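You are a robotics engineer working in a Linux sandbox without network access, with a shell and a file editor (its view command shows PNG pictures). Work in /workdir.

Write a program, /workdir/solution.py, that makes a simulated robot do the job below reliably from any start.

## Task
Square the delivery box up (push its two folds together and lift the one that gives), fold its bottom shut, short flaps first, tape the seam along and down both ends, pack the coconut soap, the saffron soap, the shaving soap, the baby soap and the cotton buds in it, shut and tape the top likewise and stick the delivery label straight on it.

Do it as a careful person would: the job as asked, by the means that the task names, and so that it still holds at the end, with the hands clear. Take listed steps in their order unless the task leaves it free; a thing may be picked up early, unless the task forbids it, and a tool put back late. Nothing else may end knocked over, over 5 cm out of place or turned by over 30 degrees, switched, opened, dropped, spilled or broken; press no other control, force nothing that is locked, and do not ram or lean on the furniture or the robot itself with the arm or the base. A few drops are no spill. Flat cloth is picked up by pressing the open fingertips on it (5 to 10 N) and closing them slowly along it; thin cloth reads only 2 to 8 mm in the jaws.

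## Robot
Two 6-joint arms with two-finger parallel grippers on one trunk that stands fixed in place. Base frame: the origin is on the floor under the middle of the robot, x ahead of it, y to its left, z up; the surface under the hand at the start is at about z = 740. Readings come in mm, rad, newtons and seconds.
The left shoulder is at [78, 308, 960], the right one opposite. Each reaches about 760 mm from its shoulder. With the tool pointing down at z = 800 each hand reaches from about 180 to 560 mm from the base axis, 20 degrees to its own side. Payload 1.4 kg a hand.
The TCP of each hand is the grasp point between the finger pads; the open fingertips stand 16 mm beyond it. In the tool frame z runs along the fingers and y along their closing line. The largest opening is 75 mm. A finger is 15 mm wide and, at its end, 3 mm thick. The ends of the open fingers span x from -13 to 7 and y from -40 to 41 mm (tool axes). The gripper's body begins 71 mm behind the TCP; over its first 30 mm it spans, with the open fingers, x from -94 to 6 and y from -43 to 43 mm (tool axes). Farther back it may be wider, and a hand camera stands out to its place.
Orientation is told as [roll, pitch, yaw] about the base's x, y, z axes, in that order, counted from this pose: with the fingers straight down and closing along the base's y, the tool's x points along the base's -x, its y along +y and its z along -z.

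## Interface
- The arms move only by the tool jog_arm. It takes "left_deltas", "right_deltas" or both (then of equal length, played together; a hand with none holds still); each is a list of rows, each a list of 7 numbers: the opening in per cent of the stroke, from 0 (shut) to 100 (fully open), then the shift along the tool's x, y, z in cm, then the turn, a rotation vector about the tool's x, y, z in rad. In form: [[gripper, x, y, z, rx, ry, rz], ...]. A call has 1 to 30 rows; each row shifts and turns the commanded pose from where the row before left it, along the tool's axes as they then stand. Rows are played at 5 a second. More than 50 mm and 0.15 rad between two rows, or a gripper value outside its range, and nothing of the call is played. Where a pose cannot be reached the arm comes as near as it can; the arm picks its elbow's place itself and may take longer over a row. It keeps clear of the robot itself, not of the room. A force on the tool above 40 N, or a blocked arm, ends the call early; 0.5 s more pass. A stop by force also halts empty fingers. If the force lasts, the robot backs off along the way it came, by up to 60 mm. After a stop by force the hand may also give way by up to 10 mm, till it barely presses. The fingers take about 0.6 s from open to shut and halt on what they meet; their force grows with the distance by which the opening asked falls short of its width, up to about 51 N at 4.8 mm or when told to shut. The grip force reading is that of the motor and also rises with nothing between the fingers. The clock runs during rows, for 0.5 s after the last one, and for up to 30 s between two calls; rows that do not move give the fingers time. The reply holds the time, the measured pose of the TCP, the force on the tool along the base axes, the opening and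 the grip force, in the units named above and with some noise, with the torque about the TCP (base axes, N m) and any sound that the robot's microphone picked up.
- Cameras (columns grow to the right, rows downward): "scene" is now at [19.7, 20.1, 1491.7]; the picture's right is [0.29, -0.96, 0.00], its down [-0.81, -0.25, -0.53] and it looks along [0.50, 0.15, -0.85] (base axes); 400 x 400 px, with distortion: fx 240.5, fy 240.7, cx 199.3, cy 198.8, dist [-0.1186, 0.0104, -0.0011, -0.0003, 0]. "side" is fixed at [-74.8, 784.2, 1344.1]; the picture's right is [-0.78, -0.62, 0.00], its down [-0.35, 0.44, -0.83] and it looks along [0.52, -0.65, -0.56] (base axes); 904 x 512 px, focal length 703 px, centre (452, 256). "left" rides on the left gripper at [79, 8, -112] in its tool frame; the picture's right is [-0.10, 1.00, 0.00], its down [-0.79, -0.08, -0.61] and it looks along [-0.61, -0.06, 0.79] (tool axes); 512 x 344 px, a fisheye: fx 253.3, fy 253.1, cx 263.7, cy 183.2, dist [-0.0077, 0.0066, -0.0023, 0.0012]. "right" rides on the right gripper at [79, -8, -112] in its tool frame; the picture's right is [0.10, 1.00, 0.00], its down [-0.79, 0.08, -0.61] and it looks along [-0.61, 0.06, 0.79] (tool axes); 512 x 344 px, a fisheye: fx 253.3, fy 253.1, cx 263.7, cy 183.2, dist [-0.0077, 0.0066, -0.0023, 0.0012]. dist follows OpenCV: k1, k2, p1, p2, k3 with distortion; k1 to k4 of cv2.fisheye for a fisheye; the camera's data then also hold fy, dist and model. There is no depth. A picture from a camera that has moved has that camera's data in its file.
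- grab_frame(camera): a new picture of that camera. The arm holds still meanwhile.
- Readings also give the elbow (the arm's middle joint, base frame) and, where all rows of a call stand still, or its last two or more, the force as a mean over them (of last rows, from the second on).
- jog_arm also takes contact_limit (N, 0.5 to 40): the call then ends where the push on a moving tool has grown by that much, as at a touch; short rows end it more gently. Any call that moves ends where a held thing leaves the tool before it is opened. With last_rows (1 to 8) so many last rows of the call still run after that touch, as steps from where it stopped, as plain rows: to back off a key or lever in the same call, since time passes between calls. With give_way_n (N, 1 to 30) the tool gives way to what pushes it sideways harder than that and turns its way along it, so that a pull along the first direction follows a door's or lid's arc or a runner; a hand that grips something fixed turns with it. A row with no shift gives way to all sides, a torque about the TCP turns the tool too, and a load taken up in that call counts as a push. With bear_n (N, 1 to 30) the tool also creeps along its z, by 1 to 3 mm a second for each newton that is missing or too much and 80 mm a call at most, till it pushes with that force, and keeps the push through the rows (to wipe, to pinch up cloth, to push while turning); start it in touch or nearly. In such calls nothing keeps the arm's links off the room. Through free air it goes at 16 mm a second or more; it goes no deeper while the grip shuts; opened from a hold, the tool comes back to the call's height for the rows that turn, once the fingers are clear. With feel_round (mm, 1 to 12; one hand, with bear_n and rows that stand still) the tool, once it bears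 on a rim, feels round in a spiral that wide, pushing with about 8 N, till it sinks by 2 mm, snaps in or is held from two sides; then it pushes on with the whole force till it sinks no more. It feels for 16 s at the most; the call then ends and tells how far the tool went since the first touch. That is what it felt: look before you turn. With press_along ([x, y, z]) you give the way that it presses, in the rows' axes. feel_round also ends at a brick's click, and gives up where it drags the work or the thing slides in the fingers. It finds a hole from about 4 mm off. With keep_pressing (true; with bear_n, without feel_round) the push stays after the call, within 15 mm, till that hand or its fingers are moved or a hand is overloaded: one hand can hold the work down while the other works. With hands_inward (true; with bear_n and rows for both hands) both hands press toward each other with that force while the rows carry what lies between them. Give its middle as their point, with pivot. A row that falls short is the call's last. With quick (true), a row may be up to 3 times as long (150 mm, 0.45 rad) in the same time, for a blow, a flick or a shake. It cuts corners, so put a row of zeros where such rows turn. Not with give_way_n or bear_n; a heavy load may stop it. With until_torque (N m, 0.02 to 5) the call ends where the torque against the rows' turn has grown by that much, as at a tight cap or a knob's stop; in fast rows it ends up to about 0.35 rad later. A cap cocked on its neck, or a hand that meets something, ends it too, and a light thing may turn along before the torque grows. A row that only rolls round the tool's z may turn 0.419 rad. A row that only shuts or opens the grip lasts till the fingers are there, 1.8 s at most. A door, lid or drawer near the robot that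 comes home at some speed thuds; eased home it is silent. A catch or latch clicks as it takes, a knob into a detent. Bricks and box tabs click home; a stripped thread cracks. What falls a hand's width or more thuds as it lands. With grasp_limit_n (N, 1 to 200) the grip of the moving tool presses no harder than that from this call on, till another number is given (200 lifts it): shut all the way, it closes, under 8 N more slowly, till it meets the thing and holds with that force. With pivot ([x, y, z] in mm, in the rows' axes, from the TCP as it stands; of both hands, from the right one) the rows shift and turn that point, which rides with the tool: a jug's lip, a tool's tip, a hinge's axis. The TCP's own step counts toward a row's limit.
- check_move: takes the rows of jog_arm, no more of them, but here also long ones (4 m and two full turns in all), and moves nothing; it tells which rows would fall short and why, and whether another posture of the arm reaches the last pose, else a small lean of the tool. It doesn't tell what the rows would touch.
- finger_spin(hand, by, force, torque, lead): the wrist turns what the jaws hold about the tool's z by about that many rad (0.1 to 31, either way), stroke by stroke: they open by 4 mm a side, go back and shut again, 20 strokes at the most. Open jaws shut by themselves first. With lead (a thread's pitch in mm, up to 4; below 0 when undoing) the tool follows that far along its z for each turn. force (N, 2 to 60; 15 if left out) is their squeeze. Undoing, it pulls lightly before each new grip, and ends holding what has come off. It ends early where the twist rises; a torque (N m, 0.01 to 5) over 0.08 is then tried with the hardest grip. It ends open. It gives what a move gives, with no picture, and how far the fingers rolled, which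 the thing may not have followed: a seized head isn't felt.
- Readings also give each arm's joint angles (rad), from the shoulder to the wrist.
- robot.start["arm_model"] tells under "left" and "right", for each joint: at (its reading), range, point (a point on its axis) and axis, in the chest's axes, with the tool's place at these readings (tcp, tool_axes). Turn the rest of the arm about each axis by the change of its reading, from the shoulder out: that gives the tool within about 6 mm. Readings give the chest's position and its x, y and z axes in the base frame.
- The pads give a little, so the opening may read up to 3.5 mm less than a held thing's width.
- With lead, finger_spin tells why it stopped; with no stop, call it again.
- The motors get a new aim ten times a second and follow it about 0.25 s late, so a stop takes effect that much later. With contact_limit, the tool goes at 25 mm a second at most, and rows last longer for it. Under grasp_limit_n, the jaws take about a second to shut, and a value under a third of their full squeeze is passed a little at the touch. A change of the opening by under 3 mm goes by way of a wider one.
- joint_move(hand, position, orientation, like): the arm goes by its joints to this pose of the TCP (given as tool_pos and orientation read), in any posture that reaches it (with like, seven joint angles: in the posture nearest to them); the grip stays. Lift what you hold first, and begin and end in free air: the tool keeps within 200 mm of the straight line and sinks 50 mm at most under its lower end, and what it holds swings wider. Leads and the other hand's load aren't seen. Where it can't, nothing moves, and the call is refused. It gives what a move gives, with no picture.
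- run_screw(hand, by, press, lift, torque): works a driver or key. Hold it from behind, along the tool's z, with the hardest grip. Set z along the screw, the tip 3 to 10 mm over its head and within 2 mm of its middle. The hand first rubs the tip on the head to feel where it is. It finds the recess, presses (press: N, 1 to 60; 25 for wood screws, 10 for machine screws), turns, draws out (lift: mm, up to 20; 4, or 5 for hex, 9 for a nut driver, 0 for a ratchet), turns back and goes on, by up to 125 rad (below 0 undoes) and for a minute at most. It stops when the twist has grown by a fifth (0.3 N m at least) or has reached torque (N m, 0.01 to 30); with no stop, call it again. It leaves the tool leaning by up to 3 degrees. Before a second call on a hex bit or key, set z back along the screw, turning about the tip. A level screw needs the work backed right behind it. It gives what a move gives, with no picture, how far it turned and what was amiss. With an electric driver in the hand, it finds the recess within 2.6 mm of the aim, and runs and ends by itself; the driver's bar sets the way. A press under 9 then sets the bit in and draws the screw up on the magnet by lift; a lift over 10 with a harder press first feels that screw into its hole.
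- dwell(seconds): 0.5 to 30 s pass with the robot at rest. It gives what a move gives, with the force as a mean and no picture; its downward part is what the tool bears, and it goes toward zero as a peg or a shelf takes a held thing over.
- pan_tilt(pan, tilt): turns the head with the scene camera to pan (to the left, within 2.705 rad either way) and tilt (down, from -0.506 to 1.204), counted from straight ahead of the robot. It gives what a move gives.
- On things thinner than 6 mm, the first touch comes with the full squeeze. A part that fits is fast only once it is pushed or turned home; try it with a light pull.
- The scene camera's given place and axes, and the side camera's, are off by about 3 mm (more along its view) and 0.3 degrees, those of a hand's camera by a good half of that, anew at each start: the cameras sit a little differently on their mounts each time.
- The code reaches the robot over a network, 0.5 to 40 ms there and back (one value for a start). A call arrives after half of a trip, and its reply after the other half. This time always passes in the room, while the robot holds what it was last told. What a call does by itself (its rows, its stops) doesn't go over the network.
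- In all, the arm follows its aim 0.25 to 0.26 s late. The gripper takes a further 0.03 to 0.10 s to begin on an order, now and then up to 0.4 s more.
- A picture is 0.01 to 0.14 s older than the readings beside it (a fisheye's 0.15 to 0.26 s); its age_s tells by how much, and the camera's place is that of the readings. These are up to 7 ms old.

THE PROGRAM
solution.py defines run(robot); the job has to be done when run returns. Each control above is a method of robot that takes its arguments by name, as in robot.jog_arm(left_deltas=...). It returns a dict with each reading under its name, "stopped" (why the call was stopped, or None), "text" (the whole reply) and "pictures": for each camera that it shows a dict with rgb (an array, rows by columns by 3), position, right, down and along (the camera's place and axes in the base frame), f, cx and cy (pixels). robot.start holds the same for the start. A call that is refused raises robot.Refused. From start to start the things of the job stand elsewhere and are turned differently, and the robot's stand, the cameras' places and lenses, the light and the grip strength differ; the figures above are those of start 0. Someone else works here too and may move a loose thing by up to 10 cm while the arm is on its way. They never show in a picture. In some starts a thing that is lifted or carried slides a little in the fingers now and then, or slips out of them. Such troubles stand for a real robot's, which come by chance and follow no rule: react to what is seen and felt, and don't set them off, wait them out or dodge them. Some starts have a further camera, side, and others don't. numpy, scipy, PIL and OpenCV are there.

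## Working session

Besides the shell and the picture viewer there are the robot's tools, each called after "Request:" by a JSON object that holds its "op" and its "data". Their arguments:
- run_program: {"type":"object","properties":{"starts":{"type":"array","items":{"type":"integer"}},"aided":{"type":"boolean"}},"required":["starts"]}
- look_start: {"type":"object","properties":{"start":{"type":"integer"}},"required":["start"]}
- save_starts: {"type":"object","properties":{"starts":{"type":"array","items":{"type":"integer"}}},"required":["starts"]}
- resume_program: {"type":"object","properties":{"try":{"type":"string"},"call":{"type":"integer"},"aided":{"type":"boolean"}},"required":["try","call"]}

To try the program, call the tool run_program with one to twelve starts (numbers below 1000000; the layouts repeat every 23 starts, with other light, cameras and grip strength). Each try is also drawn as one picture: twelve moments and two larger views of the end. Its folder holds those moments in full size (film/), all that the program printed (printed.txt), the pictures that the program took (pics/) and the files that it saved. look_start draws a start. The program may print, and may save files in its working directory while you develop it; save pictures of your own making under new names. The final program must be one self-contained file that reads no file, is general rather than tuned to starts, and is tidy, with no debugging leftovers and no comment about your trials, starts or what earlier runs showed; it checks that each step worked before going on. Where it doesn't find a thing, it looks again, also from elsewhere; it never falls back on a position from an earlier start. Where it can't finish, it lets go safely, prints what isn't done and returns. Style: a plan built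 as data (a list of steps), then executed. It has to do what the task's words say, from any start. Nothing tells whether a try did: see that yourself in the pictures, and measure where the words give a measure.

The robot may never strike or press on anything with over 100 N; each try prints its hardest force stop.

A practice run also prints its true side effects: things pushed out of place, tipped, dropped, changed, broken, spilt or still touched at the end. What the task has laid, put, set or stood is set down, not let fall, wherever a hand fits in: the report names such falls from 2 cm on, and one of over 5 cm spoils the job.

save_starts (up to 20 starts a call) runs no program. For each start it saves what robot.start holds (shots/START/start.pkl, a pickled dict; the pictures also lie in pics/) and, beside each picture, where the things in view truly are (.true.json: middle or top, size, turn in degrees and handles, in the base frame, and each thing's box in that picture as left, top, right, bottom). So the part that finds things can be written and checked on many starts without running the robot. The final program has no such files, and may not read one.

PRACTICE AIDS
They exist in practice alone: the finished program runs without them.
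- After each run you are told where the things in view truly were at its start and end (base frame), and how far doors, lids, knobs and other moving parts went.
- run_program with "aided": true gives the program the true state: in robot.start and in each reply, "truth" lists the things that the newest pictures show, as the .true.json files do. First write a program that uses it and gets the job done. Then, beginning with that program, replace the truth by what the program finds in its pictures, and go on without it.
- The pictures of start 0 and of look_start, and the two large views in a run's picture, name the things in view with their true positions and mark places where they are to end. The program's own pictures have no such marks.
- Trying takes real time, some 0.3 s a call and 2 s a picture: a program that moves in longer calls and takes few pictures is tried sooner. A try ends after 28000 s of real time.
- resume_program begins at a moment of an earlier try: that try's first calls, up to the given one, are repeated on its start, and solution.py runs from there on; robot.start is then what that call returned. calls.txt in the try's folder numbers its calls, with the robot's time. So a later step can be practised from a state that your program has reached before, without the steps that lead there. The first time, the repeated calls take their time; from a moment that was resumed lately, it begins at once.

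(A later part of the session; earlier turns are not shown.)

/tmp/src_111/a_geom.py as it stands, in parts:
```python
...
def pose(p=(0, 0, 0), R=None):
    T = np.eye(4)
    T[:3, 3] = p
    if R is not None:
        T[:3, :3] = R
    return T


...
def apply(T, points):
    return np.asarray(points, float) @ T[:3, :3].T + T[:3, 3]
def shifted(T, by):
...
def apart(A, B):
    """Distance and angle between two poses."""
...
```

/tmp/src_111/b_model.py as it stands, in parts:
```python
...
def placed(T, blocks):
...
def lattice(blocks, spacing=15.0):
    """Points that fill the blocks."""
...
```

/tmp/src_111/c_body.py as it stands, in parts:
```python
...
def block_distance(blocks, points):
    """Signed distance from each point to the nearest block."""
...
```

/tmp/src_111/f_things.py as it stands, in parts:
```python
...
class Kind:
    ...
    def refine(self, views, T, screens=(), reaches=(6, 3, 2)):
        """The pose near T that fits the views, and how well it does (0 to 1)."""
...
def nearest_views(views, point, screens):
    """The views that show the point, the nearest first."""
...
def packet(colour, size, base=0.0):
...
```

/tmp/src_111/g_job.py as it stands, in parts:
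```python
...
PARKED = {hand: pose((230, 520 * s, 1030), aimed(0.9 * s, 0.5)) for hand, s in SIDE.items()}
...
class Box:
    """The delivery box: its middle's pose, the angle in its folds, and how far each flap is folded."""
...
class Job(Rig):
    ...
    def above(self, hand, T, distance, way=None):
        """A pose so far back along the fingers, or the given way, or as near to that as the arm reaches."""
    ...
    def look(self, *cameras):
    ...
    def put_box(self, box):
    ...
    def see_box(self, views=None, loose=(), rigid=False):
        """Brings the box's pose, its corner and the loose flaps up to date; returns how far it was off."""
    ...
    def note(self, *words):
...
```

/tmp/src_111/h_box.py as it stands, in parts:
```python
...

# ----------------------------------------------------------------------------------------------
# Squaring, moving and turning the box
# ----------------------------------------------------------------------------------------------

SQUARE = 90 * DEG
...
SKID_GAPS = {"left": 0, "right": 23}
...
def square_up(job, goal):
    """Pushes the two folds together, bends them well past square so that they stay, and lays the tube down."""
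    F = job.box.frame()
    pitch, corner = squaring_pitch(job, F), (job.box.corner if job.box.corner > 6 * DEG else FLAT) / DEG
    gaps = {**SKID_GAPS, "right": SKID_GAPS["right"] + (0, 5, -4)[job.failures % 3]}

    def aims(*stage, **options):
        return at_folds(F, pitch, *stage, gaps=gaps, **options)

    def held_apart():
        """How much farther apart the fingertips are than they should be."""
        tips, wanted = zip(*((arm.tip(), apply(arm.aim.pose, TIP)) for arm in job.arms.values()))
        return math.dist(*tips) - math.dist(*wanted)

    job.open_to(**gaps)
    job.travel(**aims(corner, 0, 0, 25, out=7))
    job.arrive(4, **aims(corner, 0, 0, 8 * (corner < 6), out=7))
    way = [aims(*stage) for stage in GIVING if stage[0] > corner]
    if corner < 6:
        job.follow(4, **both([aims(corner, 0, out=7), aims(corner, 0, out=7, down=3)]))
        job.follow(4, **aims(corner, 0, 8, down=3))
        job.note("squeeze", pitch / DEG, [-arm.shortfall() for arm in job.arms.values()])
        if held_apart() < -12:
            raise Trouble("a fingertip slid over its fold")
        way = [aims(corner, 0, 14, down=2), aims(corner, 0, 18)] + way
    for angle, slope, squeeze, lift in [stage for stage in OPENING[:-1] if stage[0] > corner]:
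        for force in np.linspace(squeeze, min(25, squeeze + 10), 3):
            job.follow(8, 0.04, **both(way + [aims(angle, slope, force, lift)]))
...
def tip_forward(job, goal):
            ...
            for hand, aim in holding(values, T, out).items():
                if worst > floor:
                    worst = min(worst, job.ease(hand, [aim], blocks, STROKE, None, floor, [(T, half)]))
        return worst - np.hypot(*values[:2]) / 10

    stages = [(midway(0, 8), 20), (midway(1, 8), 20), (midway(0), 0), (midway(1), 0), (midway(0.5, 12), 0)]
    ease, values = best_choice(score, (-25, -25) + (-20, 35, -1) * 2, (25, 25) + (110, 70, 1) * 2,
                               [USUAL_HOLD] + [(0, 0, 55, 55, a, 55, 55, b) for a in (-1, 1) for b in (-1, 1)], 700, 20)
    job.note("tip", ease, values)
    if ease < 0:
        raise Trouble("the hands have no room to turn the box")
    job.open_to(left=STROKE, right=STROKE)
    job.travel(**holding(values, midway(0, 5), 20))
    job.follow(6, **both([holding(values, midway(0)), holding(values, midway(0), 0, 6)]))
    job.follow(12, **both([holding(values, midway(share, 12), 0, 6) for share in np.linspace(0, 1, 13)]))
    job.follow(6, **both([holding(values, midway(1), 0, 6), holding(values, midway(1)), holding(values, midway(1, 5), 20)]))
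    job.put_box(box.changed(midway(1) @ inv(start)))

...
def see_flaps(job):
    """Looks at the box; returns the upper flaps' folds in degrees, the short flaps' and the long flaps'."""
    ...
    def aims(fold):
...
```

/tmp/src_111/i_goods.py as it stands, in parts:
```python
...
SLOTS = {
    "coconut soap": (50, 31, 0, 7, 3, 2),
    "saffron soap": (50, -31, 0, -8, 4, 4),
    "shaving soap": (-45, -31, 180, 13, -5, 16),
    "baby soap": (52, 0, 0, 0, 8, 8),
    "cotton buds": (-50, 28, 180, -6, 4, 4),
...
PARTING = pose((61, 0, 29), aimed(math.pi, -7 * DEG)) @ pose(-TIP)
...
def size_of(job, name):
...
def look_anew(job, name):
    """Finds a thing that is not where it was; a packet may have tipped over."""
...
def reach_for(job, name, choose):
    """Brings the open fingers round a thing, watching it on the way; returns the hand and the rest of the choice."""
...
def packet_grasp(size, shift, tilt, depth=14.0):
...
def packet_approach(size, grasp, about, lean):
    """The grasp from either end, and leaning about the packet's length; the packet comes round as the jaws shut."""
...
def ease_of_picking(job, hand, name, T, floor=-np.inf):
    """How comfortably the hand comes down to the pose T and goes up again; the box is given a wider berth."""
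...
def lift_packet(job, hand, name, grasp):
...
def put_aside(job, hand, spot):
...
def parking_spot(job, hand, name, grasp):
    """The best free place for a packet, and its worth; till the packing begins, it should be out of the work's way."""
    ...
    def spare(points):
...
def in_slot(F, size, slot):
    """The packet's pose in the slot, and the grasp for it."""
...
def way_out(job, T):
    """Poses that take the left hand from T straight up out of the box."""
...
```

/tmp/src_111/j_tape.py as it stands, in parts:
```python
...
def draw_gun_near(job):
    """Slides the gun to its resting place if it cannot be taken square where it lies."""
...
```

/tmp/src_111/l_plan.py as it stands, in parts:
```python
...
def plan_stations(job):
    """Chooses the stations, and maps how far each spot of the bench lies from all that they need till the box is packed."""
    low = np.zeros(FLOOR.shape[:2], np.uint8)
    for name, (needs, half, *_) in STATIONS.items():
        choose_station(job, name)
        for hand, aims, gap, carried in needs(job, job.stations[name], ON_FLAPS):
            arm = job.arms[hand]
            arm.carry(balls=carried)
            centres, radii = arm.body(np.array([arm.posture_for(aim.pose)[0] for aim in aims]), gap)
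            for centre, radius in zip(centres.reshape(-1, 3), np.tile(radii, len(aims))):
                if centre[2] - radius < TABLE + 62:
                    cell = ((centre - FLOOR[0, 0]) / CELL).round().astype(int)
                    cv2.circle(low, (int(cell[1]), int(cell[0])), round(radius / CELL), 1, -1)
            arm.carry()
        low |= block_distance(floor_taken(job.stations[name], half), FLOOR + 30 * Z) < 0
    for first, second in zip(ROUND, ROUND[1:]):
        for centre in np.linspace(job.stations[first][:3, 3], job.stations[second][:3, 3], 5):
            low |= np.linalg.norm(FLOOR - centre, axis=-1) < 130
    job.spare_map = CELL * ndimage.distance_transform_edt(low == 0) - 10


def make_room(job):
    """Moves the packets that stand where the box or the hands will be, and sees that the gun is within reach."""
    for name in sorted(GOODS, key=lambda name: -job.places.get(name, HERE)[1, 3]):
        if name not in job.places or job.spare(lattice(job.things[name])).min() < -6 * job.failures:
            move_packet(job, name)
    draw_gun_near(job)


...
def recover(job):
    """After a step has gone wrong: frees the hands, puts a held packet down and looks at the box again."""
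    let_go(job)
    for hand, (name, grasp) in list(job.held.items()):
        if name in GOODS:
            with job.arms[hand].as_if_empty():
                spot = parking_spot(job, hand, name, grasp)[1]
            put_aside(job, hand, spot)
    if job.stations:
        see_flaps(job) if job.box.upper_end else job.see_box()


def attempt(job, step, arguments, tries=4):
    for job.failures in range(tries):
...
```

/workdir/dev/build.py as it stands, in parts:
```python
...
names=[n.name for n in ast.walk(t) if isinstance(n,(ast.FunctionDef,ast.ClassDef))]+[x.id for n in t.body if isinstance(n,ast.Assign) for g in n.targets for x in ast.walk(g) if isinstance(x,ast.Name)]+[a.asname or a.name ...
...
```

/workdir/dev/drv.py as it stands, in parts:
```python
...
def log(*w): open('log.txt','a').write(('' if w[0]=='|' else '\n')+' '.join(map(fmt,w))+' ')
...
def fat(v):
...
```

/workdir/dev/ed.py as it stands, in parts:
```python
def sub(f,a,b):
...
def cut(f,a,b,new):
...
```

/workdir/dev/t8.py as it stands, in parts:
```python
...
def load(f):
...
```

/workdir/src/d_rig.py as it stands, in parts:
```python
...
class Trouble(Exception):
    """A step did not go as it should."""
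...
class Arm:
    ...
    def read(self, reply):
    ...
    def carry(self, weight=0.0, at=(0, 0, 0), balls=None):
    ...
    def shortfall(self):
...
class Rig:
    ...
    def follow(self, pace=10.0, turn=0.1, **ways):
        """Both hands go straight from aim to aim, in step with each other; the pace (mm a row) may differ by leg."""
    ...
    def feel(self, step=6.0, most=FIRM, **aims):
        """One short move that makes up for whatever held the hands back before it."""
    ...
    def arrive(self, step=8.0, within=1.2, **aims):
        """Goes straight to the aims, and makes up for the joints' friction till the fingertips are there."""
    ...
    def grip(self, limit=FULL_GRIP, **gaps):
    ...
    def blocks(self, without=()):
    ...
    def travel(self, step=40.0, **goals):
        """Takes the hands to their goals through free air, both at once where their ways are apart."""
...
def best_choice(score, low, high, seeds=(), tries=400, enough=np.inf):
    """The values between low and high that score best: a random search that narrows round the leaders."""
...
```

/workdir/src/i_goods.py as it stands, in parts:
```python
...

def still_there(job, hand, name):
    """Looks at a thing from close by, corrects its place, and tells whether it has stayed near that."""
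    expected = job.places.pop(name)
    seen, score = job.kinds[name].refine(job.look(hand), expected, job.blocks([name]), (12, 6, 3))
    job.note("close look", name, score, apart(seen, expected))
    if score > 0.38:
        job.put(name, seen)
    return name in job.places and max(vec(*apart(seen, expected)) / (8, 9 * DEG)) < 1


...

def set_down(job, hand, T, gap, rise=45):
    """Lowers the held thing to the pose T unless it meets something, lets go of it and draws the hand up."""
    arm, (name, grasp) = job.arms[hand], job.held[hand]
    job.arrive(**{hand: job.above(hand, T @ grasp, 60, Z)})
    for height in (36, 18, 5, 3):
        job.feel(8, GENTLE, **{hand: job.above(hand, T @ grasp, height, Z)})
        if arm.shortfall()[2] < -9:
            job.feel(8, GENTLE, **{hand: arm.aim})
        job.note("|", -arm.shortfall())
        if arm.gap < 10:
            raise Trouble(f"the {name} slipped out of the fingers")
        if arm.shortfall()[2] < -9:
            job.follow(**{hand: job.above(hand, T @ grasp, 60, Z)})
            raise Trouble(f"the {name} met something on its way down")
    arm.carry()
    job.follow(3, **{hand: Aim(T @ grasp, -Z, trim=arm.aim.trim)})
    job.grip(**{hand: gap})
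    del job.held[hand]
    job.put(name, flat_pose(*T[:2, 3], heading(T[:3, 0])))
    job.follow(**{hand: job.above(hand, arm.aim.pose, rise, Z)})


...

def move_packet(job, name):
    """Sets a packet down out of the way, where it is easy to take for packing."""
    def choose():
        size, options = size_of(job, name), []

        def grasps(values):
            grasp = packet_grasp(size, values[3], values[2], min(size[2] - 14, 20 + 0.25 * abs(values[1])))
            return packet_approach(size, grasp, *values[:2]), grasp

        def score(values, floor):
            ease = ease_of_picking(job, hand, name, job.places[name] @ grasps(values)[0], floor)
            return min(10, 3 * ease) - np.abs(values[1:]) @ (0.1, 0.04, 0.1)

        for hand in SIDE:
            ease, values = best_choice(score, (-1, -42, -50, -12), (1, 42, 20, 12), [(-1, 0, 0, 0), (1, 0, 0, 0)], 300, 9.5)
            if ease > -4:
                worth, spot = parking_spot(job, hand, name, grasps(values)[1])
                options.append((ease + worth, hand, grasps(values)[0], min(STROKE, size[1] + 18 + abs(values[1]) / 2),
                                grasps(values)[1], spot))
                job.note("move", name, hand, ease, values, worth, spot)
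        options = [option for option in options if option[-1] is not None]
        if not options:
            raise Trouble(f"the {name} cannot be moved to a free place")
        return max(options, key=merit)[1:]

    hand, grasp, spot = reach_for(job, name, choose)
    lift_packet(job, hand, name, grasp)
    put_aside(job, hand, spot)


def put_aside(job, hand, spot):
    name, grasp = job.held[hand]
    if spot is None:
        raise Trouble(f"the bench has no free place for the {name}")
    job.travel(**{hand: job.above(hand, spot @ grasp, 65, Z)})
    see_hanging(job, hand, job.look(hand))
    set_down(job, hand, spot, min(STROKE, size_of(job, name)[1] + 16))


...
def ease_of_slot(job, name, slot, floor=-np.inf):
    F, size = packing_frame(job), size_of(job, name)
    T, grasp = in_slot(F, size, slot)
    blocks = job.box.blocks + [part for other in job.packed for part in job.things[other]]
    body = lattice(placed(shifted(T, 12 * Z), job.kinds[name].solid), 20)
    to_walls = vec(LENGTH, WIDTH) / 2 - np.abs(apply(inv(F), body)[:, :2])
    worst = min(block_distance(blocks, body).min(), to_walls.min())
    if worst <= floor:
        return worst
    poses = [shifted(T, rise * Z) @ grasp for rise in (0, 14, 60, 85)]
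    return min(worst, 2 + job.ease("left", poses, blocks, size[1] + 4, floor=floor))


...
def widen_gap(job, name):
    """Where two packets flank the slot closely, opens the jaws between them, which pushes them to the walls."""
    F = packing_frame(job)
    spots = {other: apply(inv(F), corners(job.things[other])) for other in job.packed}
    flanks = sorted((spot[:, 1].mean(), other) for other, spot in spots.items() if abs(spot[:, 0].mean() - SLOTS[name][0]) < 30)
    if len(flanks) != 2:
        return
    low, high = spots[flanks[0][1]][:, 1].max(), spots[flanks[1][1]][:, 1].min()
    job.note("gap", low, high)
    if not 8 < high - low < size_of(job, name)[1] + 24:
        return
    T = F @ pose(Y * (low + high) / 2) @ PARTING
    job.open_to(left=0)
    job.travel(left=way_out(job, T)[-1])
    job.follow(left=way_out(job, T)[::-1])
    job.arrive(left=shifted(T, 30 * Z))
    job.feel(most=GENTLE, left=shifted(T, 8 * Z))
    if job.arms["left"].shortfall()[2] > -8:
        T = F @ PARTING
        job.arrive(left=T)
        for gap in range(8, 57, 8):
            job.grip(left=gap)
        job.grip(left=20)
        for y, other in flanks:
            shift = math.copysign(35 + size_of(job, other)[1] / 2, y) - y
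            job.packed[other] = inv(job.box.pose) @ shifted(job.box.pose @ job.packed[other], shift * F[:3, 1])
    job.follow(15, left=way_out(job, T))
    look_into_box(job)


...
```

```bash
cd /workdir; cat > /tmp/e.py <<'E'
from ed import *
f='src/i_goods.py'
cut(f,'def move_packet(job, name):','def put_aside(','''def free_grasp(job, hand, name):
    """The easiest way of all for the hand to take a packet: its ease, the approach, the opening and the grasp."""
    def grasps(values):
        grasp = packet_grasp(size, values[3], values[2], min(size[2] - 14, 20 + 0.25 * abs(values[1])))
        return packet_approach(size, grasp, *values[:2]), min(STROKE, size[1] + 18 + abs(values[1]) / 2), grasp

    def score(values, floor):
        ease = ease_of_picking(job, hand, name, job.places[name] @ grasps(values)[0], floor)
        return min(10, 3 * ease) - np.abs(values[1:]) @ (0.1, 0.04, 0.1)

    size = size_of(job, name)
    ease, values = best_choice(score, (-1, -42, -50, -12), (1, 42, 20, 12), [(-1, 0, 0, 0), (1, 0, 0, 0)], 300, 9.5)
    return ease, *grasps(values)


def move_packet(job, name):
    """Sets a packet down out of the way, where it is easy to take for packing."""
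    def choose():
        options = []
        for hand in SIDE:
            ease, approach, gap, grasp = free_grasp(job, hand, name)
            worth, spot = parking_spot(job, hand, name, grasp) if ease > -4 - 5 * job.failures else (0, None)
            job.note("move", name, hand, ease, worth, spot)
            if spot is not None:
                options.append((ease + worth, hand, approach, gap, grasp, spot))
        if not options:
            raise Trouble(f"the {name} cannot be moved to a free place")
        return max(options, key=merit)[1:]

    hand, grasp, spot = reach_for(job, name, choose)
    lift_packet(job, hand, name, grasp)
    put_aside(job, hand, spot)


''')
sub(f,'''def still_there(job, hand, name):''','''def strayed_packets(job):
    """Finds the packets anew that no longer show where they stood on the bench, and returns their names."""
    def shows(name):
        kind, T, screens = job.kinds[name], job.places[name], job.blocks([name])
        seen, score = kind.refine(views, T, screens)
        job.note("|", name[:3], score, apart(seen, T)[0])
        return score > 0.35 and apart(seen, T)[0] < 15 or not nearest_views(views, apply(T, kind.patch), screens)

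    job.travel(**PARKED)
    views = job.look("scene")
    before = {name: job.places.get(name, HERE) for name in GOODS if name not in job.packed}
    for name in [name for name in before if name not in job.places or not shows(name)]:
        look_anew(job, name)
    return [name for name, T in before.items() if np.linalg.norm((job.places[name] - T)[:2, 3]) > 12]


def still_there(job, hand, name):''')
sub(f,'''def set_down(job, hand, T, gap, rise=45):''','''def sinks_to(job, hand, T):
    """Lowers the hand gently, and tells whether nothing but its own friction has held it up."""
    for _ in range(2):
        job.feel(8, GENTLE, **{hand: T})
        job.note("|", -job.arms[hand].shortfall()[2])
        if job.arms[hand].shortfall()[2] > -8:
            return True
    return False


def set_down(job, hand, T, gap, rise=45):''')
cut(f,'''        job.feel(8, GENTLE, **{hand: job.above(hand, T @ grasp, height, Z)})''','''    arm.carry()
    job.follow(3,''','''        if not sinks_to(job, hand, job.above(hand, T @ grasp, height, Z)):
            job.follow(**{hand: job.above(hand, T @ grasp, 60, Z)})
            raise Trouble(f"the {name} met something on its way down")
        if arm.gap < 10:
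            raise Trouble(f"the {name} slipped out of the fingers")
''')
cut(f,'''    job.arrive(left=shifted(T, 30 * Z))''','''    job.follow(15, left=way_out(job, T))''','''    if any(enters(T @ pose(aside * Y)) for aside in (0, -7, 7)):
        T = F @ PARTING
        job.arrive(left=T)
        for gap in range(8, 57, 8):
            job.grip(left=gap)
        job.grip(left=20)
        for y, other in flanks:
            shift = math.copysign(35 + size_of(job, other)[1] / 2, y) - y
            job.packed[other] = inv(job.box.pose) @ shifted(job.box.pose @ job.packed[other], shift * F[:3, 1])
''')
sub(f,'''which pushes them to the walls."""
''','''which pushes them to the walls."""
    def enters(T):
        job.follow(left=shifted(job.arms["left"].aim.pose, Z * max(0, T[2, 3] + 30 - job.arms["left"].aim.pose[2, 3])))
        job.arrive(left=shifted(T, 30 * Z))
        return sinks_to(job, "left", shifted(T, 6 * Z))

''')
sub(f,'''    worst = min(block_distance(blocks, body).min(), to_walls.min())
''','''    reserved = [part for other, kept in SLOTS.items() if other != name and other not in job.packed
                for part in placed(in_slot(F, size_of(job, other), kept)[0], job.kinds[other].solid)]
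    worst = min(block_distance(blocks, body).min(), block_distance(blocks + reserved, body).min() + 8, to_walls.min())
''')
f='src/h_box.py'
sub(f,'''    job.note("tip", ease, values)
    if ease < 0:''','''    job.note("tip", ease, values)
    if ease < -9:''')
sub(f,'''    job.travel(**aims(corner, 0, 0, 25, out=7))
    job.arrive(4, **aims(corner, 0, 0, 8 * (corner < 6), out=7))''','''    job.travel(**aims(corner, 0, 0, 25, out=out))
    job.arrive(4, **aims(corner, 0, 0, 8 * (corner < 6), out=out))''')
sub(f,'[aims(corner, 0, out=7), aims(corner, 0, out=7, down=3)]','[aims(corner, 0, out=out), aims(corner, 0, out=out, down=3)]')
sub(f,'''    gaps = {**SKID_GAPS, "right": SKID_GAPS["right"] + (0, 5, -4)[job.failures % 3]}''','''    gaps, out = {**SKID_GAPS, "right": SKID_GAPS["right"] + (0, 5, -4)[job.failures % 3]}, 12 if job.failures else 8''')
f='src/l_plan.py'
cut(f,'def make_room(job):','''

# ---------''','''def boxed_in(job, name):
    """Whether the box, standing ready for packing, would keep the hands from the packet."""
    box = job.box
    job.put_box(Box(job.stations["packing"], SQUARE, {(wall, end): SQUARE * (end == TOP) for wall, end in FLAPS}))
    reached = any(free_grasp(job, hand, name)[0] > 3 for hand in SIDE)
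    job.put_box(box)
    return not reached and any(free_grasp(job, hand, name)[0] > 0 for hand in SIDE)


def clear_away(job, names):
    """Moves those of the packets that stand where the box or the hands will be, or behind the box."""
    for name in sorted(names, key=lambda name: -job.places.get(name, HERE)[1, 3]):
        if name not in job.places or job.spare(lattice(job.things[name])).min() < -6 * job.failures or boxed_in(job, name):
            move_packet(job, name)


def make_room(job):
    """Clears the packets out of the work's way, and sees that the gun is within reach."""
    clear_away(job, GOODS)
    draw_gun_near(job)
    clear_away(job, strayed_packets(job))
''')
sub(f,'''frees the hands, puts a held packet down and looks at the box again."""''','''frees the hands, puts a held packet down and looks at the box and the packets again."""''')
sub(f,'''        see_flaps(job) if job.box.upper_end else job.see_box()
''','''        see_flaps(job) if job.box.upper_end else job.see_box()
        strayed = strayed_packets(job) if len(job.packed) < len(GOODS) and not job.held else []
        clear_away(job, strayed if job.box.upper_end != TOP else [])
''')
E
dev/py /tmp/e.py; python3 dev/build.py; grep -n "^TOP\|^BOTTOM\|TOP, BOTTOM\|BOTTOM, TOP" src/*.py; sed -n '/^def clear_away/,/^def square_box/p' src/l_plan.py | tail -n 12; cat > /tmp/s7.py <<'E'
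from t8 import *
import re
# score of standing packets in the scene view with parked arms (survey view) and with a displaced guess
for s in (46,47,51,55,57,58,59,60,63,66,67,68):
    job=load(f'runs/111_start{s}/ck1.pkl'); L=open(f'runs/111_start{s}/log.txt').read(); n=int(re.findall(r'(\d+) box',L)[1]); V=[fat(v) for v in pickle.load(open(f'runs/111_start{s}/views{n}.pkl','rb'))[0]]; o=[]
    for name in GOODS:
        k,T,sc=job.kinds[name],job.places[name],job.blocks([name]); a=k.refine(V,T,sc); T2=shifted(T,(25,40,0)); b=k.refine(V,T2,sc)
        o.append('%2.0f/%.0f%s %2.0f/%.0f'%(100*a[1],apart(a[0],T)[0],'' if nearest_views(V,apply(T,k.patch),sc) else 'H',100*b[1],apart(b[0],T2)[0]))
    print(s,' | '.join(o))
job=load('runs/111_start68/ck2.pkl'); t=time.time(); print([boxed_in(job,n) for n in GOODS],time.time()-t)
E
dev/py /tmp/s7.py
```

```text
3006 lines; unused [] undefined [] long 1
src/b_model.py:12:BOTTOM, TOP = 1, -1
src/b_model.py:13:FLAPS = [(wall, end) for wall in WALLS for end in (BOTTOM, TOP)]
src/b_model.py:50:        for end in (BOTTOM, TOP):
def make_room(job):
    """Clears the packets out of the work's way, and sees that the gun is within reach."""
    clear_away(job, GOODS)
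    draw_gun_near(job)
    clear_away(job, strayed_packets(job))


# ----------------------------------------------------------------------------------------------
# The steps
# ----------------------------------------------------------------------------------------------

def square_box(job):
46 94/3 37/21 | 79/5 37/20 | 80/2 34/27 | 76/5 34/13 | 77/1 44/26
47 94/3 43/25 | 84/4 33/20 | 61/6 39/28 | 64/4 34/3 | 75/6 40/24
51 95/3 24/11 | 85/4 38/21 | 70/2 23/15 | 69/2 16/8 | 90/3 57/23
55 95/3 28/7 | 88/4 29/6 | 74/5 -5/0 | 68/5 38/26 | 76/7 18/19
57 95/2 31/20 | 95/2  5/6 | 80/2 52/24 | 61/1 20/20 | 83/2 16/9
58 94/1 35/16 | 83/1 45/22 | 89/1 56/27 | 79/3 40/23 | 77/2 27/17
59 95/2 31/17 | 82/2 19/10 | 66/1 40/15 | 72/2 17/7 | 85/2 39/24
60 95/2 32/13 | 79/2 35/25 | 76/2 40/29 | 80/2 39/24 | 73/9 14/8
63 91/1 21/15 | 80/1 20/7 | 80/3 36/21 | 65/1 37/11 | 80/1 44/30
66 95/2 42/28 | 76/2 43/29 | 74/2 30/22 | 70/2 14/19 | 79/3 26/13
67 95/2 43/21 | 79/4 43/12 | 79/2 47/22 | 76/1 10/1 | 91/4 76/34
68 88/1 48/20 | 80/2 15/11 | 73/2 23/7 | 65/4 16/8 | 80/1  5/7
[False, False, False, False, True] 6.015685796737671
```

```bash
cd /workdir; grep -n "score > 0.35" src/*.py; grep -n "def strayed_packets" -A45 src/*.py | cut -c1-220; cat dev/go.sh; cat dev/st.sh
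```

```text
src/i_goods.py:60:        return score > 0.35 and apart(seen, T)[0] < 15 or not nearest_views(views, apply(T, kind.patch), screens)
src/i_goods.py:54:def strayed_packets(job):
src/i_goods.py-55-    """Finds the packets anew that no longer show where they stood on the bench, and returns their names."""
src/i_goods.py-56-    def shows(name):
src/i_goods.py-57-        kind, T, screens = job.kinds[name], job.places[name], job.blocks([name])
src/i_goods.py-58-        seen, score = kind.refine(views, T, screens)
src/i_goods.py-59-        job.note("|", name[:3], score, apart(seen, T)[0])
src/i_goods.py-60-        return score > 0.35 and apart(seen, T)[0] < 15 or not nearest_views(views, apply(T, kind.patch), screens)
src/i_goods.py-61-
src/i_goods.py-62-    job.travel(**PARKED)
src/i_goods.py-63-    views = job.look("scene")
src/i_goods.py-64-    before = {name: job.places.get(name, HERE) for name in GOODS if name not in job.packed}
src/i_goods.py-65-    for name in [name for name in before if name not in job.places or not shows(name)]:
src/i_goods.py-66-        look_anew(job, name)
src/i_goods.py-67-    return [name for name, T in before.items() if np.linalg.norm((job.places[name] - T)[:2, 3]) > 12]
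src/i_goods.py-68-
src/i_goods.py-69-
src/i_goods.py-70-def still_there(job, hand, name):
src/i_goods.py-71-    """Looks at a thing from close by, corrects its place, and tells whether it has stayed near that."""
src/i_goods.py-72-    expected = job.places.pop(name)
src/i_goods.py-73-    seen, score = job.kinds[name].refine(job.look(hand), expected, job.blocks([name]), (12, 6, 3))
src/i_goods.py-74-    job.note("close look", name, score, apart(seen, expected))
src/i_goods.py-75-    if score > 0.38:
src/i_goods.py-76-        job.put(name, seen)
src/i_goods.py-77-    return name in job.places and max(vec(*apart(seen, expected)) / (8, 9 * DEG)) < 1
src/i_goods.py-78-
src/i_goods.py-79-
src/i_goods.py-80-def reach_for(job, name, choose):
src/i_goods.py-81-    """Brings the open fingers round a thing, watching it on the way; returns the hand and the rest of the choice."""
src/i_goods.py-82-    for _ in range(5):
src/i_goods.py-83-        if name not in job.places:
src/i_goods.py-84-            look_anew(job, name)
src/i_goods.py-85-        hand, approach, gap, *rest = choose()
src/i_goods.py-86-        start = job.above(hand, job.places[name] @ approach, 85)
src/i_goods.py-87-        job.make_way(hand, [start, job.places[name] @ approach])
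src/i_goods.py-88-        job.open_to(**{hand: STROKE})
src/i_goods.py-89-        job.travel(**{hand: start})
src/i_goods.py-90-        for distance in (36, 0):
src/i_goods.py-91-            if not still_there(job, hand, name):
src/i_goods.py-92-                break
src/i_goods.py-93-            job.open_to(**{hand: gap})
src/i_goods.py-94-            job.arrive(**{hand: job.above(hand, job.places[name] @ approach, distance)})
src/i_goods.py-95-        else:
src/i_goods.py-96-            if still_there(job, hand, name):
src/i_goods.py-97-                return hand, *rest
src/i_goods.py-98-        job.follow(**{hand: start})
src/i_goods.py-99-    raise Trouble(f"the {name} is not to be found twice in one place")
#!/bin/bash
# usage: go.sh 'drive args'
cat > /workdir/solution.py <<EOF
import sys; sys.path.insert(0,'/workdir/dev')
sys.modules.pop('drv',None)
from drv import *
def run(robot): drive(robot,$1)
EOF
st () 
{ 
    awk -v a="STEP $2 " -v b="STEP $(($2+1)) " 'index($0,a)==1{p=1} index($0,b)==1{p=0} p' runs/${R:-092}_start$1/log.txt | head -${3:-14} | cut -c1-${4:-330}
}
walls () { for d in runs/${R}_start*; do s=${d##*start}; echo -n "$s: "; for k in $*; do echo -n "[$k:"; st $s $k 200 1900 | grep -o "missed [0-9]\|TROUBLE" | head -7| sed 's/missed //;s/TROUBLE/T/' | tr -d '\n'; echo -n "] "; done; echo -n " troubles: "; grep -c TROUBLE $d/log.txt;  done; for d in runs/${R}_start*; do grep "TROUBLE\|  !" $d/log.txt | cut -c1-190 | sed "s/^/${d##*start}/" | head -6; done; }
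```

```bash
cd /workdir; cat dev/dry.py; cat src/l_plan.py
```

```text
"""offline dry run of the plan with perfect physics and no vision: dry.py [layouts] [verbose]"""
import sys,inspect; sys.path.insert(0,'/workdir/dev')
from t8 import *
import i_goods,j_tape,k_label,f_things
class Dry(XJob):
    def call(s,control,**kw):
        s.n+=1; fs=[]; f=sys._getframe()
        while f: fs.append(f.f_code.co_name); f=f.f_back
        s.t+=kw.get('seconds',0)+(0.5+0.2*max([len(v) for k,v in kw.items() if 'deltas' in k]) if control=='jog_arm' else 0)
        for h,a in s.arms.items():
            if h+'_deltas' in kw:
                r=np.array(kw[h+'_deltas']); assert np.linalg.norm(r[:,1:4],axis=1).max()<=5 and np.linalg.norm(r[:,4:],axis=1).max()<=.15 and 0<=r[0,0]<=100
                a.reading=forward(h,(a.posture_for(a.aim.pose)[0]-a.zeros+UNREAD_FLEX*inverse(h,a.command)[0])/(1+UNREAD_FLEX))
                g={'pinch':2.4,'lift_packet':31,'take_gun':21.8,'slide_gun':38}
                if a.opening>0: a.gap=a.opening; a.stop=0
                else:
                    if 'grip' in fs: a.stop=max(g.get(n,0) for n in fs)
                    a.gap=getattr(a,'stop',0)
        if control=='jog_arm':
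            (p,ra),(q,rb)=(arm_balls(h,inverse(h,a.command)[0],hand_balls(a.gap)) for h,a in s.arms.items()); d=(cdist(p[0],q[0])-ra[:,None]-rb).min()
            if d<14: s.warn[('arms',fs[[i for i,n in enumerate(fs) if n not in('call','play','follow','feel','arrive','grip','travel','step')][0]])]=round(d)
        if control=='joint_move':
            a=s.arms[kw['hand']]; C=pose(kw['position'],Rotation.from_euler('xyz',kw['orientation']).as_matrix()@DOWN); q=inverse(a.hand,C)[0]
            a.reading=forward(a.hand,q-SOFTNESS*a.levers(q,a.weight_at)[:,2]*a.weight); s.warn['heave']=s.warn.get('heave',0)+1
        s.heard+=' rip,'*(('roll_along' in fs)*(s.n%2)+3*('down_the_near_end' in fs))
        return dict(text='',stopped=None)
    def look(s,*c): s.pics+=len(c); return [None]*len(c)
    def see_box(s,views=None,loose=(),rigid=False): views or s.watch_box(); return 0
Kind.refine=lambda s,v,T,*a:(T,1.0)
for m in (i_goods,j_tape,k_label): m.see_hold=lambda job,h,v:job.held[h][1]
j_tape.tape_votes=lambda job,v:1.0*(SEAM_SPOTS>15) if job.__dict__.__setitem__('odd',not getattr(job,'odd',0)) or job.odd else np.ones(12)
k_label.contrast=lambda *a:[1]
for k in eval(sys.argv[1]):
    job=load(f'/workdir/runs/086_start{k}/ck1.pkl') if os.path.exists(f'/workdir/runs/086_start{k}') else fake(k); job.__class__=Dry; job.__dict__.pop('rips',0); job.heard=''; job.steepest_lean=26; job.most_sag=USUAL_SAG; job.keep=0; job.pics=0; job.warn={}; job.gun_home=job.places["gun"]; t=time.time(); out=[]
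    Kind.find=lambda s,*a,**k:(job.gun_home if s.colour=='red' else label_place(job),1.0)
    def note(*w):
        if len(sys.argv)>2 and w[0] in sys.argv[2].split(','): say('   ',*w)
    if len(sys.argv)>3: explain(job,sys.modules[sys.argv[3]])
    job.note=note; job.travel(**PARKED)
    for i,(name,step,*args) in list(enumerate(PLAN))[1:]:
        pickle.dump({k:v for k,v in job.__dict__.items() if k not in('robot','note')},open(f'/tmp/pre{k}.pkl','wb'))
        try: step(job,*args)
        except Exception as e:
            tb=traceback.extract_tb(e.__traceback__); print(k,f'FAILED step {i}: {e!r} '+' '.join(f'{f.name}:{f.lineno}' for f in tb[1:])); del job.note; pickle.dump({k:v for k,v in job.__dict__.items() if k!='robot'},open(f'/tmp/fail{k}.pkl','wb')); break
    else: print(k,'ok calls',job.n,'pics',job.pics,'t',round(job.t),'cpu',round(time.time()-t),job.warn)
from k_label import *

# ----------------------------------------------------------------------------------------------
# Choosing where on the bench each part of the job is done
# ----------------------------------------------------------------------------------------------

ON_FLAPS, ON_BOTTOM = Z * (HALF_HEIGHT["front"] + FLAP), Z * LID


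def squaring_needs(job, F, _):
    pitch = squaring_pitch(job, F)
    stages = [at_folds(F, pitch, 0, 0, 0, 0, 8), at_folds(F, pitch, *GIVING[0]), at_folds(F, pitch, *OPENING[-1])]
    return [(hand, aims, SKID_GAPS[hand], None) for hand, aims in both(stages).items()]


def laying_needs(job, F, _):
    T = shifted(F, Z * (WIDTH / 2 + 10))
    stages = [at_walls(USUAL_HOLD, T, END + out) for out in (0, 20)]
    return [(hand, aims, STROKE, None) for hand, aims in both(stages).items()]


def standing_needs(job, F, height):
    stages = [at_walls(USUAL_HOLD, shifted(F, ON_FLAPS) @ pose(R=rot(Z, -SQUARE) @ rot(Y, SQUARE)), END + 20)]
    needs = [(hand, aims, STROKE, None) for hand, aims in both(stages).items()]
    return needs + folding_needs(shifted(F, height), SHORT, (-22, 117))


def folding_needs(F, sides, folds):
    return [(hand, [on_flap(H, fold) for fold in folds], 50, None) for hand, H in facing_hinges(F, sides).items()]


def taping_needs(job, F, height):
    F = shifted(F, height)
    spots = ((FAR, WALL_LOW, 0, 9), (FAR, WALL_HIGH, 0, 18), (FAR, LID + 20, 0, 10), (NEAR, *SWUNG_BACK), (NEAR, WALL_LOW, 0, 20))
    needs = [("right", [rolling(F, GUN_GRASP, *spot) for spot in spots], 24, carried_balls(job, "gun", GUN_GRASP)),
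             ("left", [holding_flaps(F, vec(-55, -10, 30), 0, FLAP_PRESS)], 30, None)]
    needs += [(hand, [under_hinge(H, 22)], 50, None) for hand, H in facing_hinges(F, LONG).items()]
    return needs + folding_needs(F, LONG, (-22, 90))


def packing_needs(job, F, _):
    poses = [np.matmul(*in_slot(shifted(F, BOX_FLOOR * Z), size_of(job, name), slot)) for name, slot in SLOTS.items()]
    return [("left", [Aim(shifted(T, rise * Z)) for T in poses for rise in (0, 85)], 40, None)]


# For each station: what the hands need there, half the floor that the box takes (along x and y), how much of that
# may overhang the bench, and the best and the farthest allowed x, y and yaw.
STATIONS = {
    "taping": (taping_needs, (135, 80), 40, (440, 110, 0), (90, 110, 12)),
    "folding": (standing_needs, (125, 125), 55, (400, 80, 90), (110, 130, 10)),
    "packing": (packing_needs, (125, 125), 65, (400, 110, 70), (110, 140, 30)),
    "laying": (laying_needs, (125, 110), 45, (400, 100, 0), (130, 150, 15)),
    "squaring": (squaring_needs, (122, 171), 35, (400, 100, 0), (170, 170, 25)),
}
ROUND = ("squaring", "laying", "folding", "taping", "packing", "folding")


def floor_taken(F, half, height=250):
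    return [block(F, (-half[0], -half[1], 20), (half[0], half[1], height))]


def choose_station(job, name):
    needs, half, overhang, best, span = STATIONS[name]
    solids = job.blocks(["box", "table", *GOODS])
    goods = [lattice(job.things[good], 30) for good in GOODS if good in job.places]
    now, right = job.box.frame(), job.arms["right"]
    lean = gun_lean(job, job.gun_home, GUN_GRASP, 60, job.blocks(["table", "box", "gun", *GOODS]))[1]
    at_gun = right.body(right.posture_for(leaning(job.gun_home, GUN_GRASP, lean, lean))[0], 48)

    def score(values, floor):
        F = flat_pose(values[0], values[1], values[2] * DEG)
        taken = floor_taken(F, half, 150)
        points = lattice(taken, 45)
        cost = np.abs(values - best) @ (0.02, 0.02, 0.1) + sum(block_distance(taken, good).min() < 15 for good in goods)
        cost += 0.05 * max(0, 350 - job.clutter(F[None, :3, 3])[0])
        if name == "squaring":
            cost += 0.03 * np.linalg.norm((F - now)[:2, 3]) + 5 * apart(F, now)[1]
        worst = min(16, block_distance(solids, points).min(), job.clutter(points).min(), job.ground.inside(points).min() + overhang + 16)
        if name == "taping":
            worst = min(worst, (block_distance(floor_taken(F, (END, WIDTH / 2), 215), at_gun[0]) - at_gun[1]).min() - 10)
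        for height in (ON_BOTTOM, ON_FLAPS):
            for hand, aims, gap, carried in needs(job, F, height) if worst - cost > floor else ():
                if worst - cost > floor:
                    job.arms[hand].carry(balls=carried)
                    worst = min(worst, job.ease(hand, aims, solids, gap, None, floor + cost, FIXED["table"]))
                    job.arms[hand].carry()
        return worst - cost

    seeds = [best, (*now[:2, 3], heading(now[:3, 0]) / DEG)]
    ease, values = best_choice(score, vec(*best) - span, vec(*best) + span, seeds, 250, 15.5)
    job.note("station", name, ease, values)
    job.stations[name] = flat_pose(values[0], values[1], values[2] * DEG)


def plan_stations(job):
    """Chooses the stations, and maps how far each spot of the bench lies from all that they need till the box is packed."""
    low = np.zeros(FLOOR.shape[:2], np.uint8)
    for name, (needs, half, *_) in STATIONS.items():
        choose_station(job, name)
        for hand, aims, gap, carried in needs(job, job.stations[name], ON_FLAPS):
            arm = job.arms[hand]
            arm.carry(balls=carried)
            centres, radii = arm.body(np.array([arm.posture_for(aim.pose)[0] for aim in aims]), gap)
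            for centre, radius in zip(centres.reshape(-1, 3), np.tile(radii, len(aims))):
                if centre[2] - radius < TABLE + 62:
                    cell = ((centre - FLOOR[0, 0]) / CELL).round().astype(int)
                    cv2.circle(low, (int(cell[1]), int(cell[0])), round(radius / CELL), 1, -1)
            arm.carry()
        low |= block_distance(floor_taken(job.stations[name], half), FLOOR + 30 * Z) < 0
    for first, second in zip(ROUND, ROUND[1:]):
        for centre in np.linspace(job.stations[first][:3, 3], job.stations[second][:3, 3], 5):
            low |= np.linalg.norm(FLOOR - centre, axis=-1) < 130
    job.spare_map = CELL * ndimage.distance_transform_edt(low == 0) - 10


def boxed_in(job, name):
    """Whether the box, standing ready for packing, would keep the hands from the packet."""
    box = job.box
    job.put_box(Box(job.stations["packing"], SQUARE, {(wall, end): SQUARE * (end == TOP) for wall, end in FLAPS}))
    reached = any(free_grasp(job, hand, name)[0] > 3 for hand in SIDE)
    job.put_box(box)
    return not reached and any(free_grasp(job, hand, name)[0] > 0 for hand in SIDE)


def clear_away(job, names):
    """Moves those of the packets that stand where the box or the hands will be, or behind the box."""
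    for name in sorted(names, key=lambda name: -job.places.get(name, HERE)[1, 3]):
        if name not in job.places or job.spare(lattice(job.things[name])).min() < -6 * job.failures or boxed_in(job, name):
            move_packet(job, name)


def make_room(job):
    """Clears the packets out of the work's way, and sees that the gun is within reach."""
    clear_away(job, GOODS)
    draw_gun_near(job)
    clear_away(job, strayed_packets(job))


# ----------------------------------------------------------------------------------------------
# The steps
# ----------------------------------------------------------------------------------------------

def square_box(job):
    for _ in range(3):
        job.see_box()
        if job.box.corner > 72 * DEG:
            return
        if job.box.corner < 10 * DEG:
            slide_flat_box(job, job.stations["squaring"])
        square_up(job, job.stations["laying"])
    raise Trouble("the box does not stay open")


def turn_up(job, end, station):
    """Rolls the box over till that end is up."""
    while job.box.upper_end != end:
        tip_forward(job, job.stations[station])
        job.see_box(rigid=end == TOP)


def fold_short_flaps(job):
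    F = bring_box(job, job.stations["folding"])
    fold_flaps(job, facing_hinges(F, SHORT), *((117, 7, 20, 75) if job.packed else (145, 7, 12, 86)))
    if see_flaps(job)[0].min() < 60:
        raise Trouble("a short flap does not stay down")


def tuck_short_flaps(job):
    """Over the goods the short flaps cannot be bent far enough to stay level, so a long flap is laid on them."""
    trap_short_flaps(job, bring_box(job, job.stations["folding"]))
    if see_flaps(job)[1].max() < 22:
        raise Trouble("the long flap does not stay over the short ones")


def fold_long_flaps(job):
    front_toward = SIDE[max(SIDE, key=lambda hand: label_approach(job, hand)[0])] * Y if job.packed else None
    hinges = facing_hinges(bring_box(job, job.stations["taping"], front_toward), LONG)
    folds = {hand: job.box.flaps[job.box.flap_at(H)] / DEG for hand, H in hinges.items()}
    if abs(folds["left"] - folds["right"]) > 20:
        fold_flaps(job, hinges, 70, 14, 10, 38, backing=max(folds, key=folds.get))
        see_flaps(job)
    fold_flaps(job, facing_hinges(job.box.frame(), LONG), 90, 14, 20, 53)
    if see_flaps(job)[1].min() < 38:
        raise Trouble("a long flap does not stay down")


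def stand_clear(job):
    job.travel(**PARKED)


def taping_steps(end):
    return [(f"tape the {end} seam down its far end", tape_end, FAR),
            (f"tape the {end} flaps shut", tape_flaps_shut),
            (f"tape the {end} seam all along", tape_seam),
            (f"tape the {end} seam down its near end", tape_end, NEAR),
            ("lay the tape gun down", lay_gun_down)]


PLAN = [
    ("find the things", survey),
    ("choose where to work", plan_stations),
    ("make room", make_room),
    ("square the box up", square_box),
    ("stand the box bottom up", turn_up, BOTTOM, "folding"),
    ("fold the bottom's short flaps", fold_short_flaps),
    ("fold the bottom's long flaps", fold_long_flaps),
    *taping_steps("bottom"),
    ("turn the box over", turn_up, TOP, "taping"),
    *[(f"pack the {name}", pack, name) for name in SLOTS],
    ("fold the top's short flaps", fold_short_flaps),
    ("tuck the top's short flaps under", tuck_short_flaps),
    ("fold the top's long flaps", fold_long_flaps),
    *taping_steps("top"),
    ("put the tape gun back", put_gun_back),
    ("stick the label on", stick_label),
    ("check the label", check_label),
    ("take the hands clear", stand_clear),
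]


def let_go(job):
    """Takes the pushes off, opens the fingers that carry nothing, and draws the hands back."""
    for hand, arm in job.arms.items():
        if hand in job.held and job.held[hand][0] != "label" and arm.gap < 10:
            del job.held[hand]
            arm.carry()
    job.follow(**{hand: arm.tool() for hand, arm in job.arms.items()})
    for hand, arm in job.arms.items():
        if hand not in job.held and arm.opening < arm.gap - 0.8:
            job.grip(**{hand: min(STROKE, arm.gap + 14)})
        if job.room(hand, arm.posture(), job.blocks()).min() < 12:
            job.follow(6, **{hand: job.above(hand, arm.aim.pose, 40, Z if hand in job.held else None)})


def recover(job):
    """After a step has gone wrong: frees the hands, puts a held packet down and looks at the box and the packets again."""
    let_go(job)
    for hand, (name, grasp) in list(job.held.items()):
        if name in GOODS:
            with job.arms[hand].as_if_empty():
                spot = parking_spot(job, hand, name, grasp)[1]
            put_aside(job, hand, spot)
    if job.stations:
        see_flaps(job) if job.box.upper_end else job.see_box()
        strayed = strayed_packets(job) if len(job.packed) < len(GOODS) and not job.held else []
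        clear_away(job, strayed if job.box.upper_end != TOP else [])


def attempt(job, step, arguments, tries=4):
    for job.failures in range(tries):
        try:
            if job.failures:
                recover(job)
            return step(job, *arguments)
        except (Trouble, job.robot.Refused) as trouble:
            job.note("TROUBLE", trouble)
            if job.failures == tries - 1:
                raise


def run(robot):
    job = Job(robot)
    for index, (_, step, *arguments) in enumerate(PLAN):
        try:
            attempt(job, step, arguments)
        except (Trouble, robot.Refused) as trouble:
            print(f"Stopped because {trouble}. Not done: {'; '.join(words for words, *_ in PLAN[index:])}.")
            for last in (recover, put_gun_back, stand_clear):
                with contextlib.suppress(Trouble, robot.Refused):
                    last(job)
            return
```

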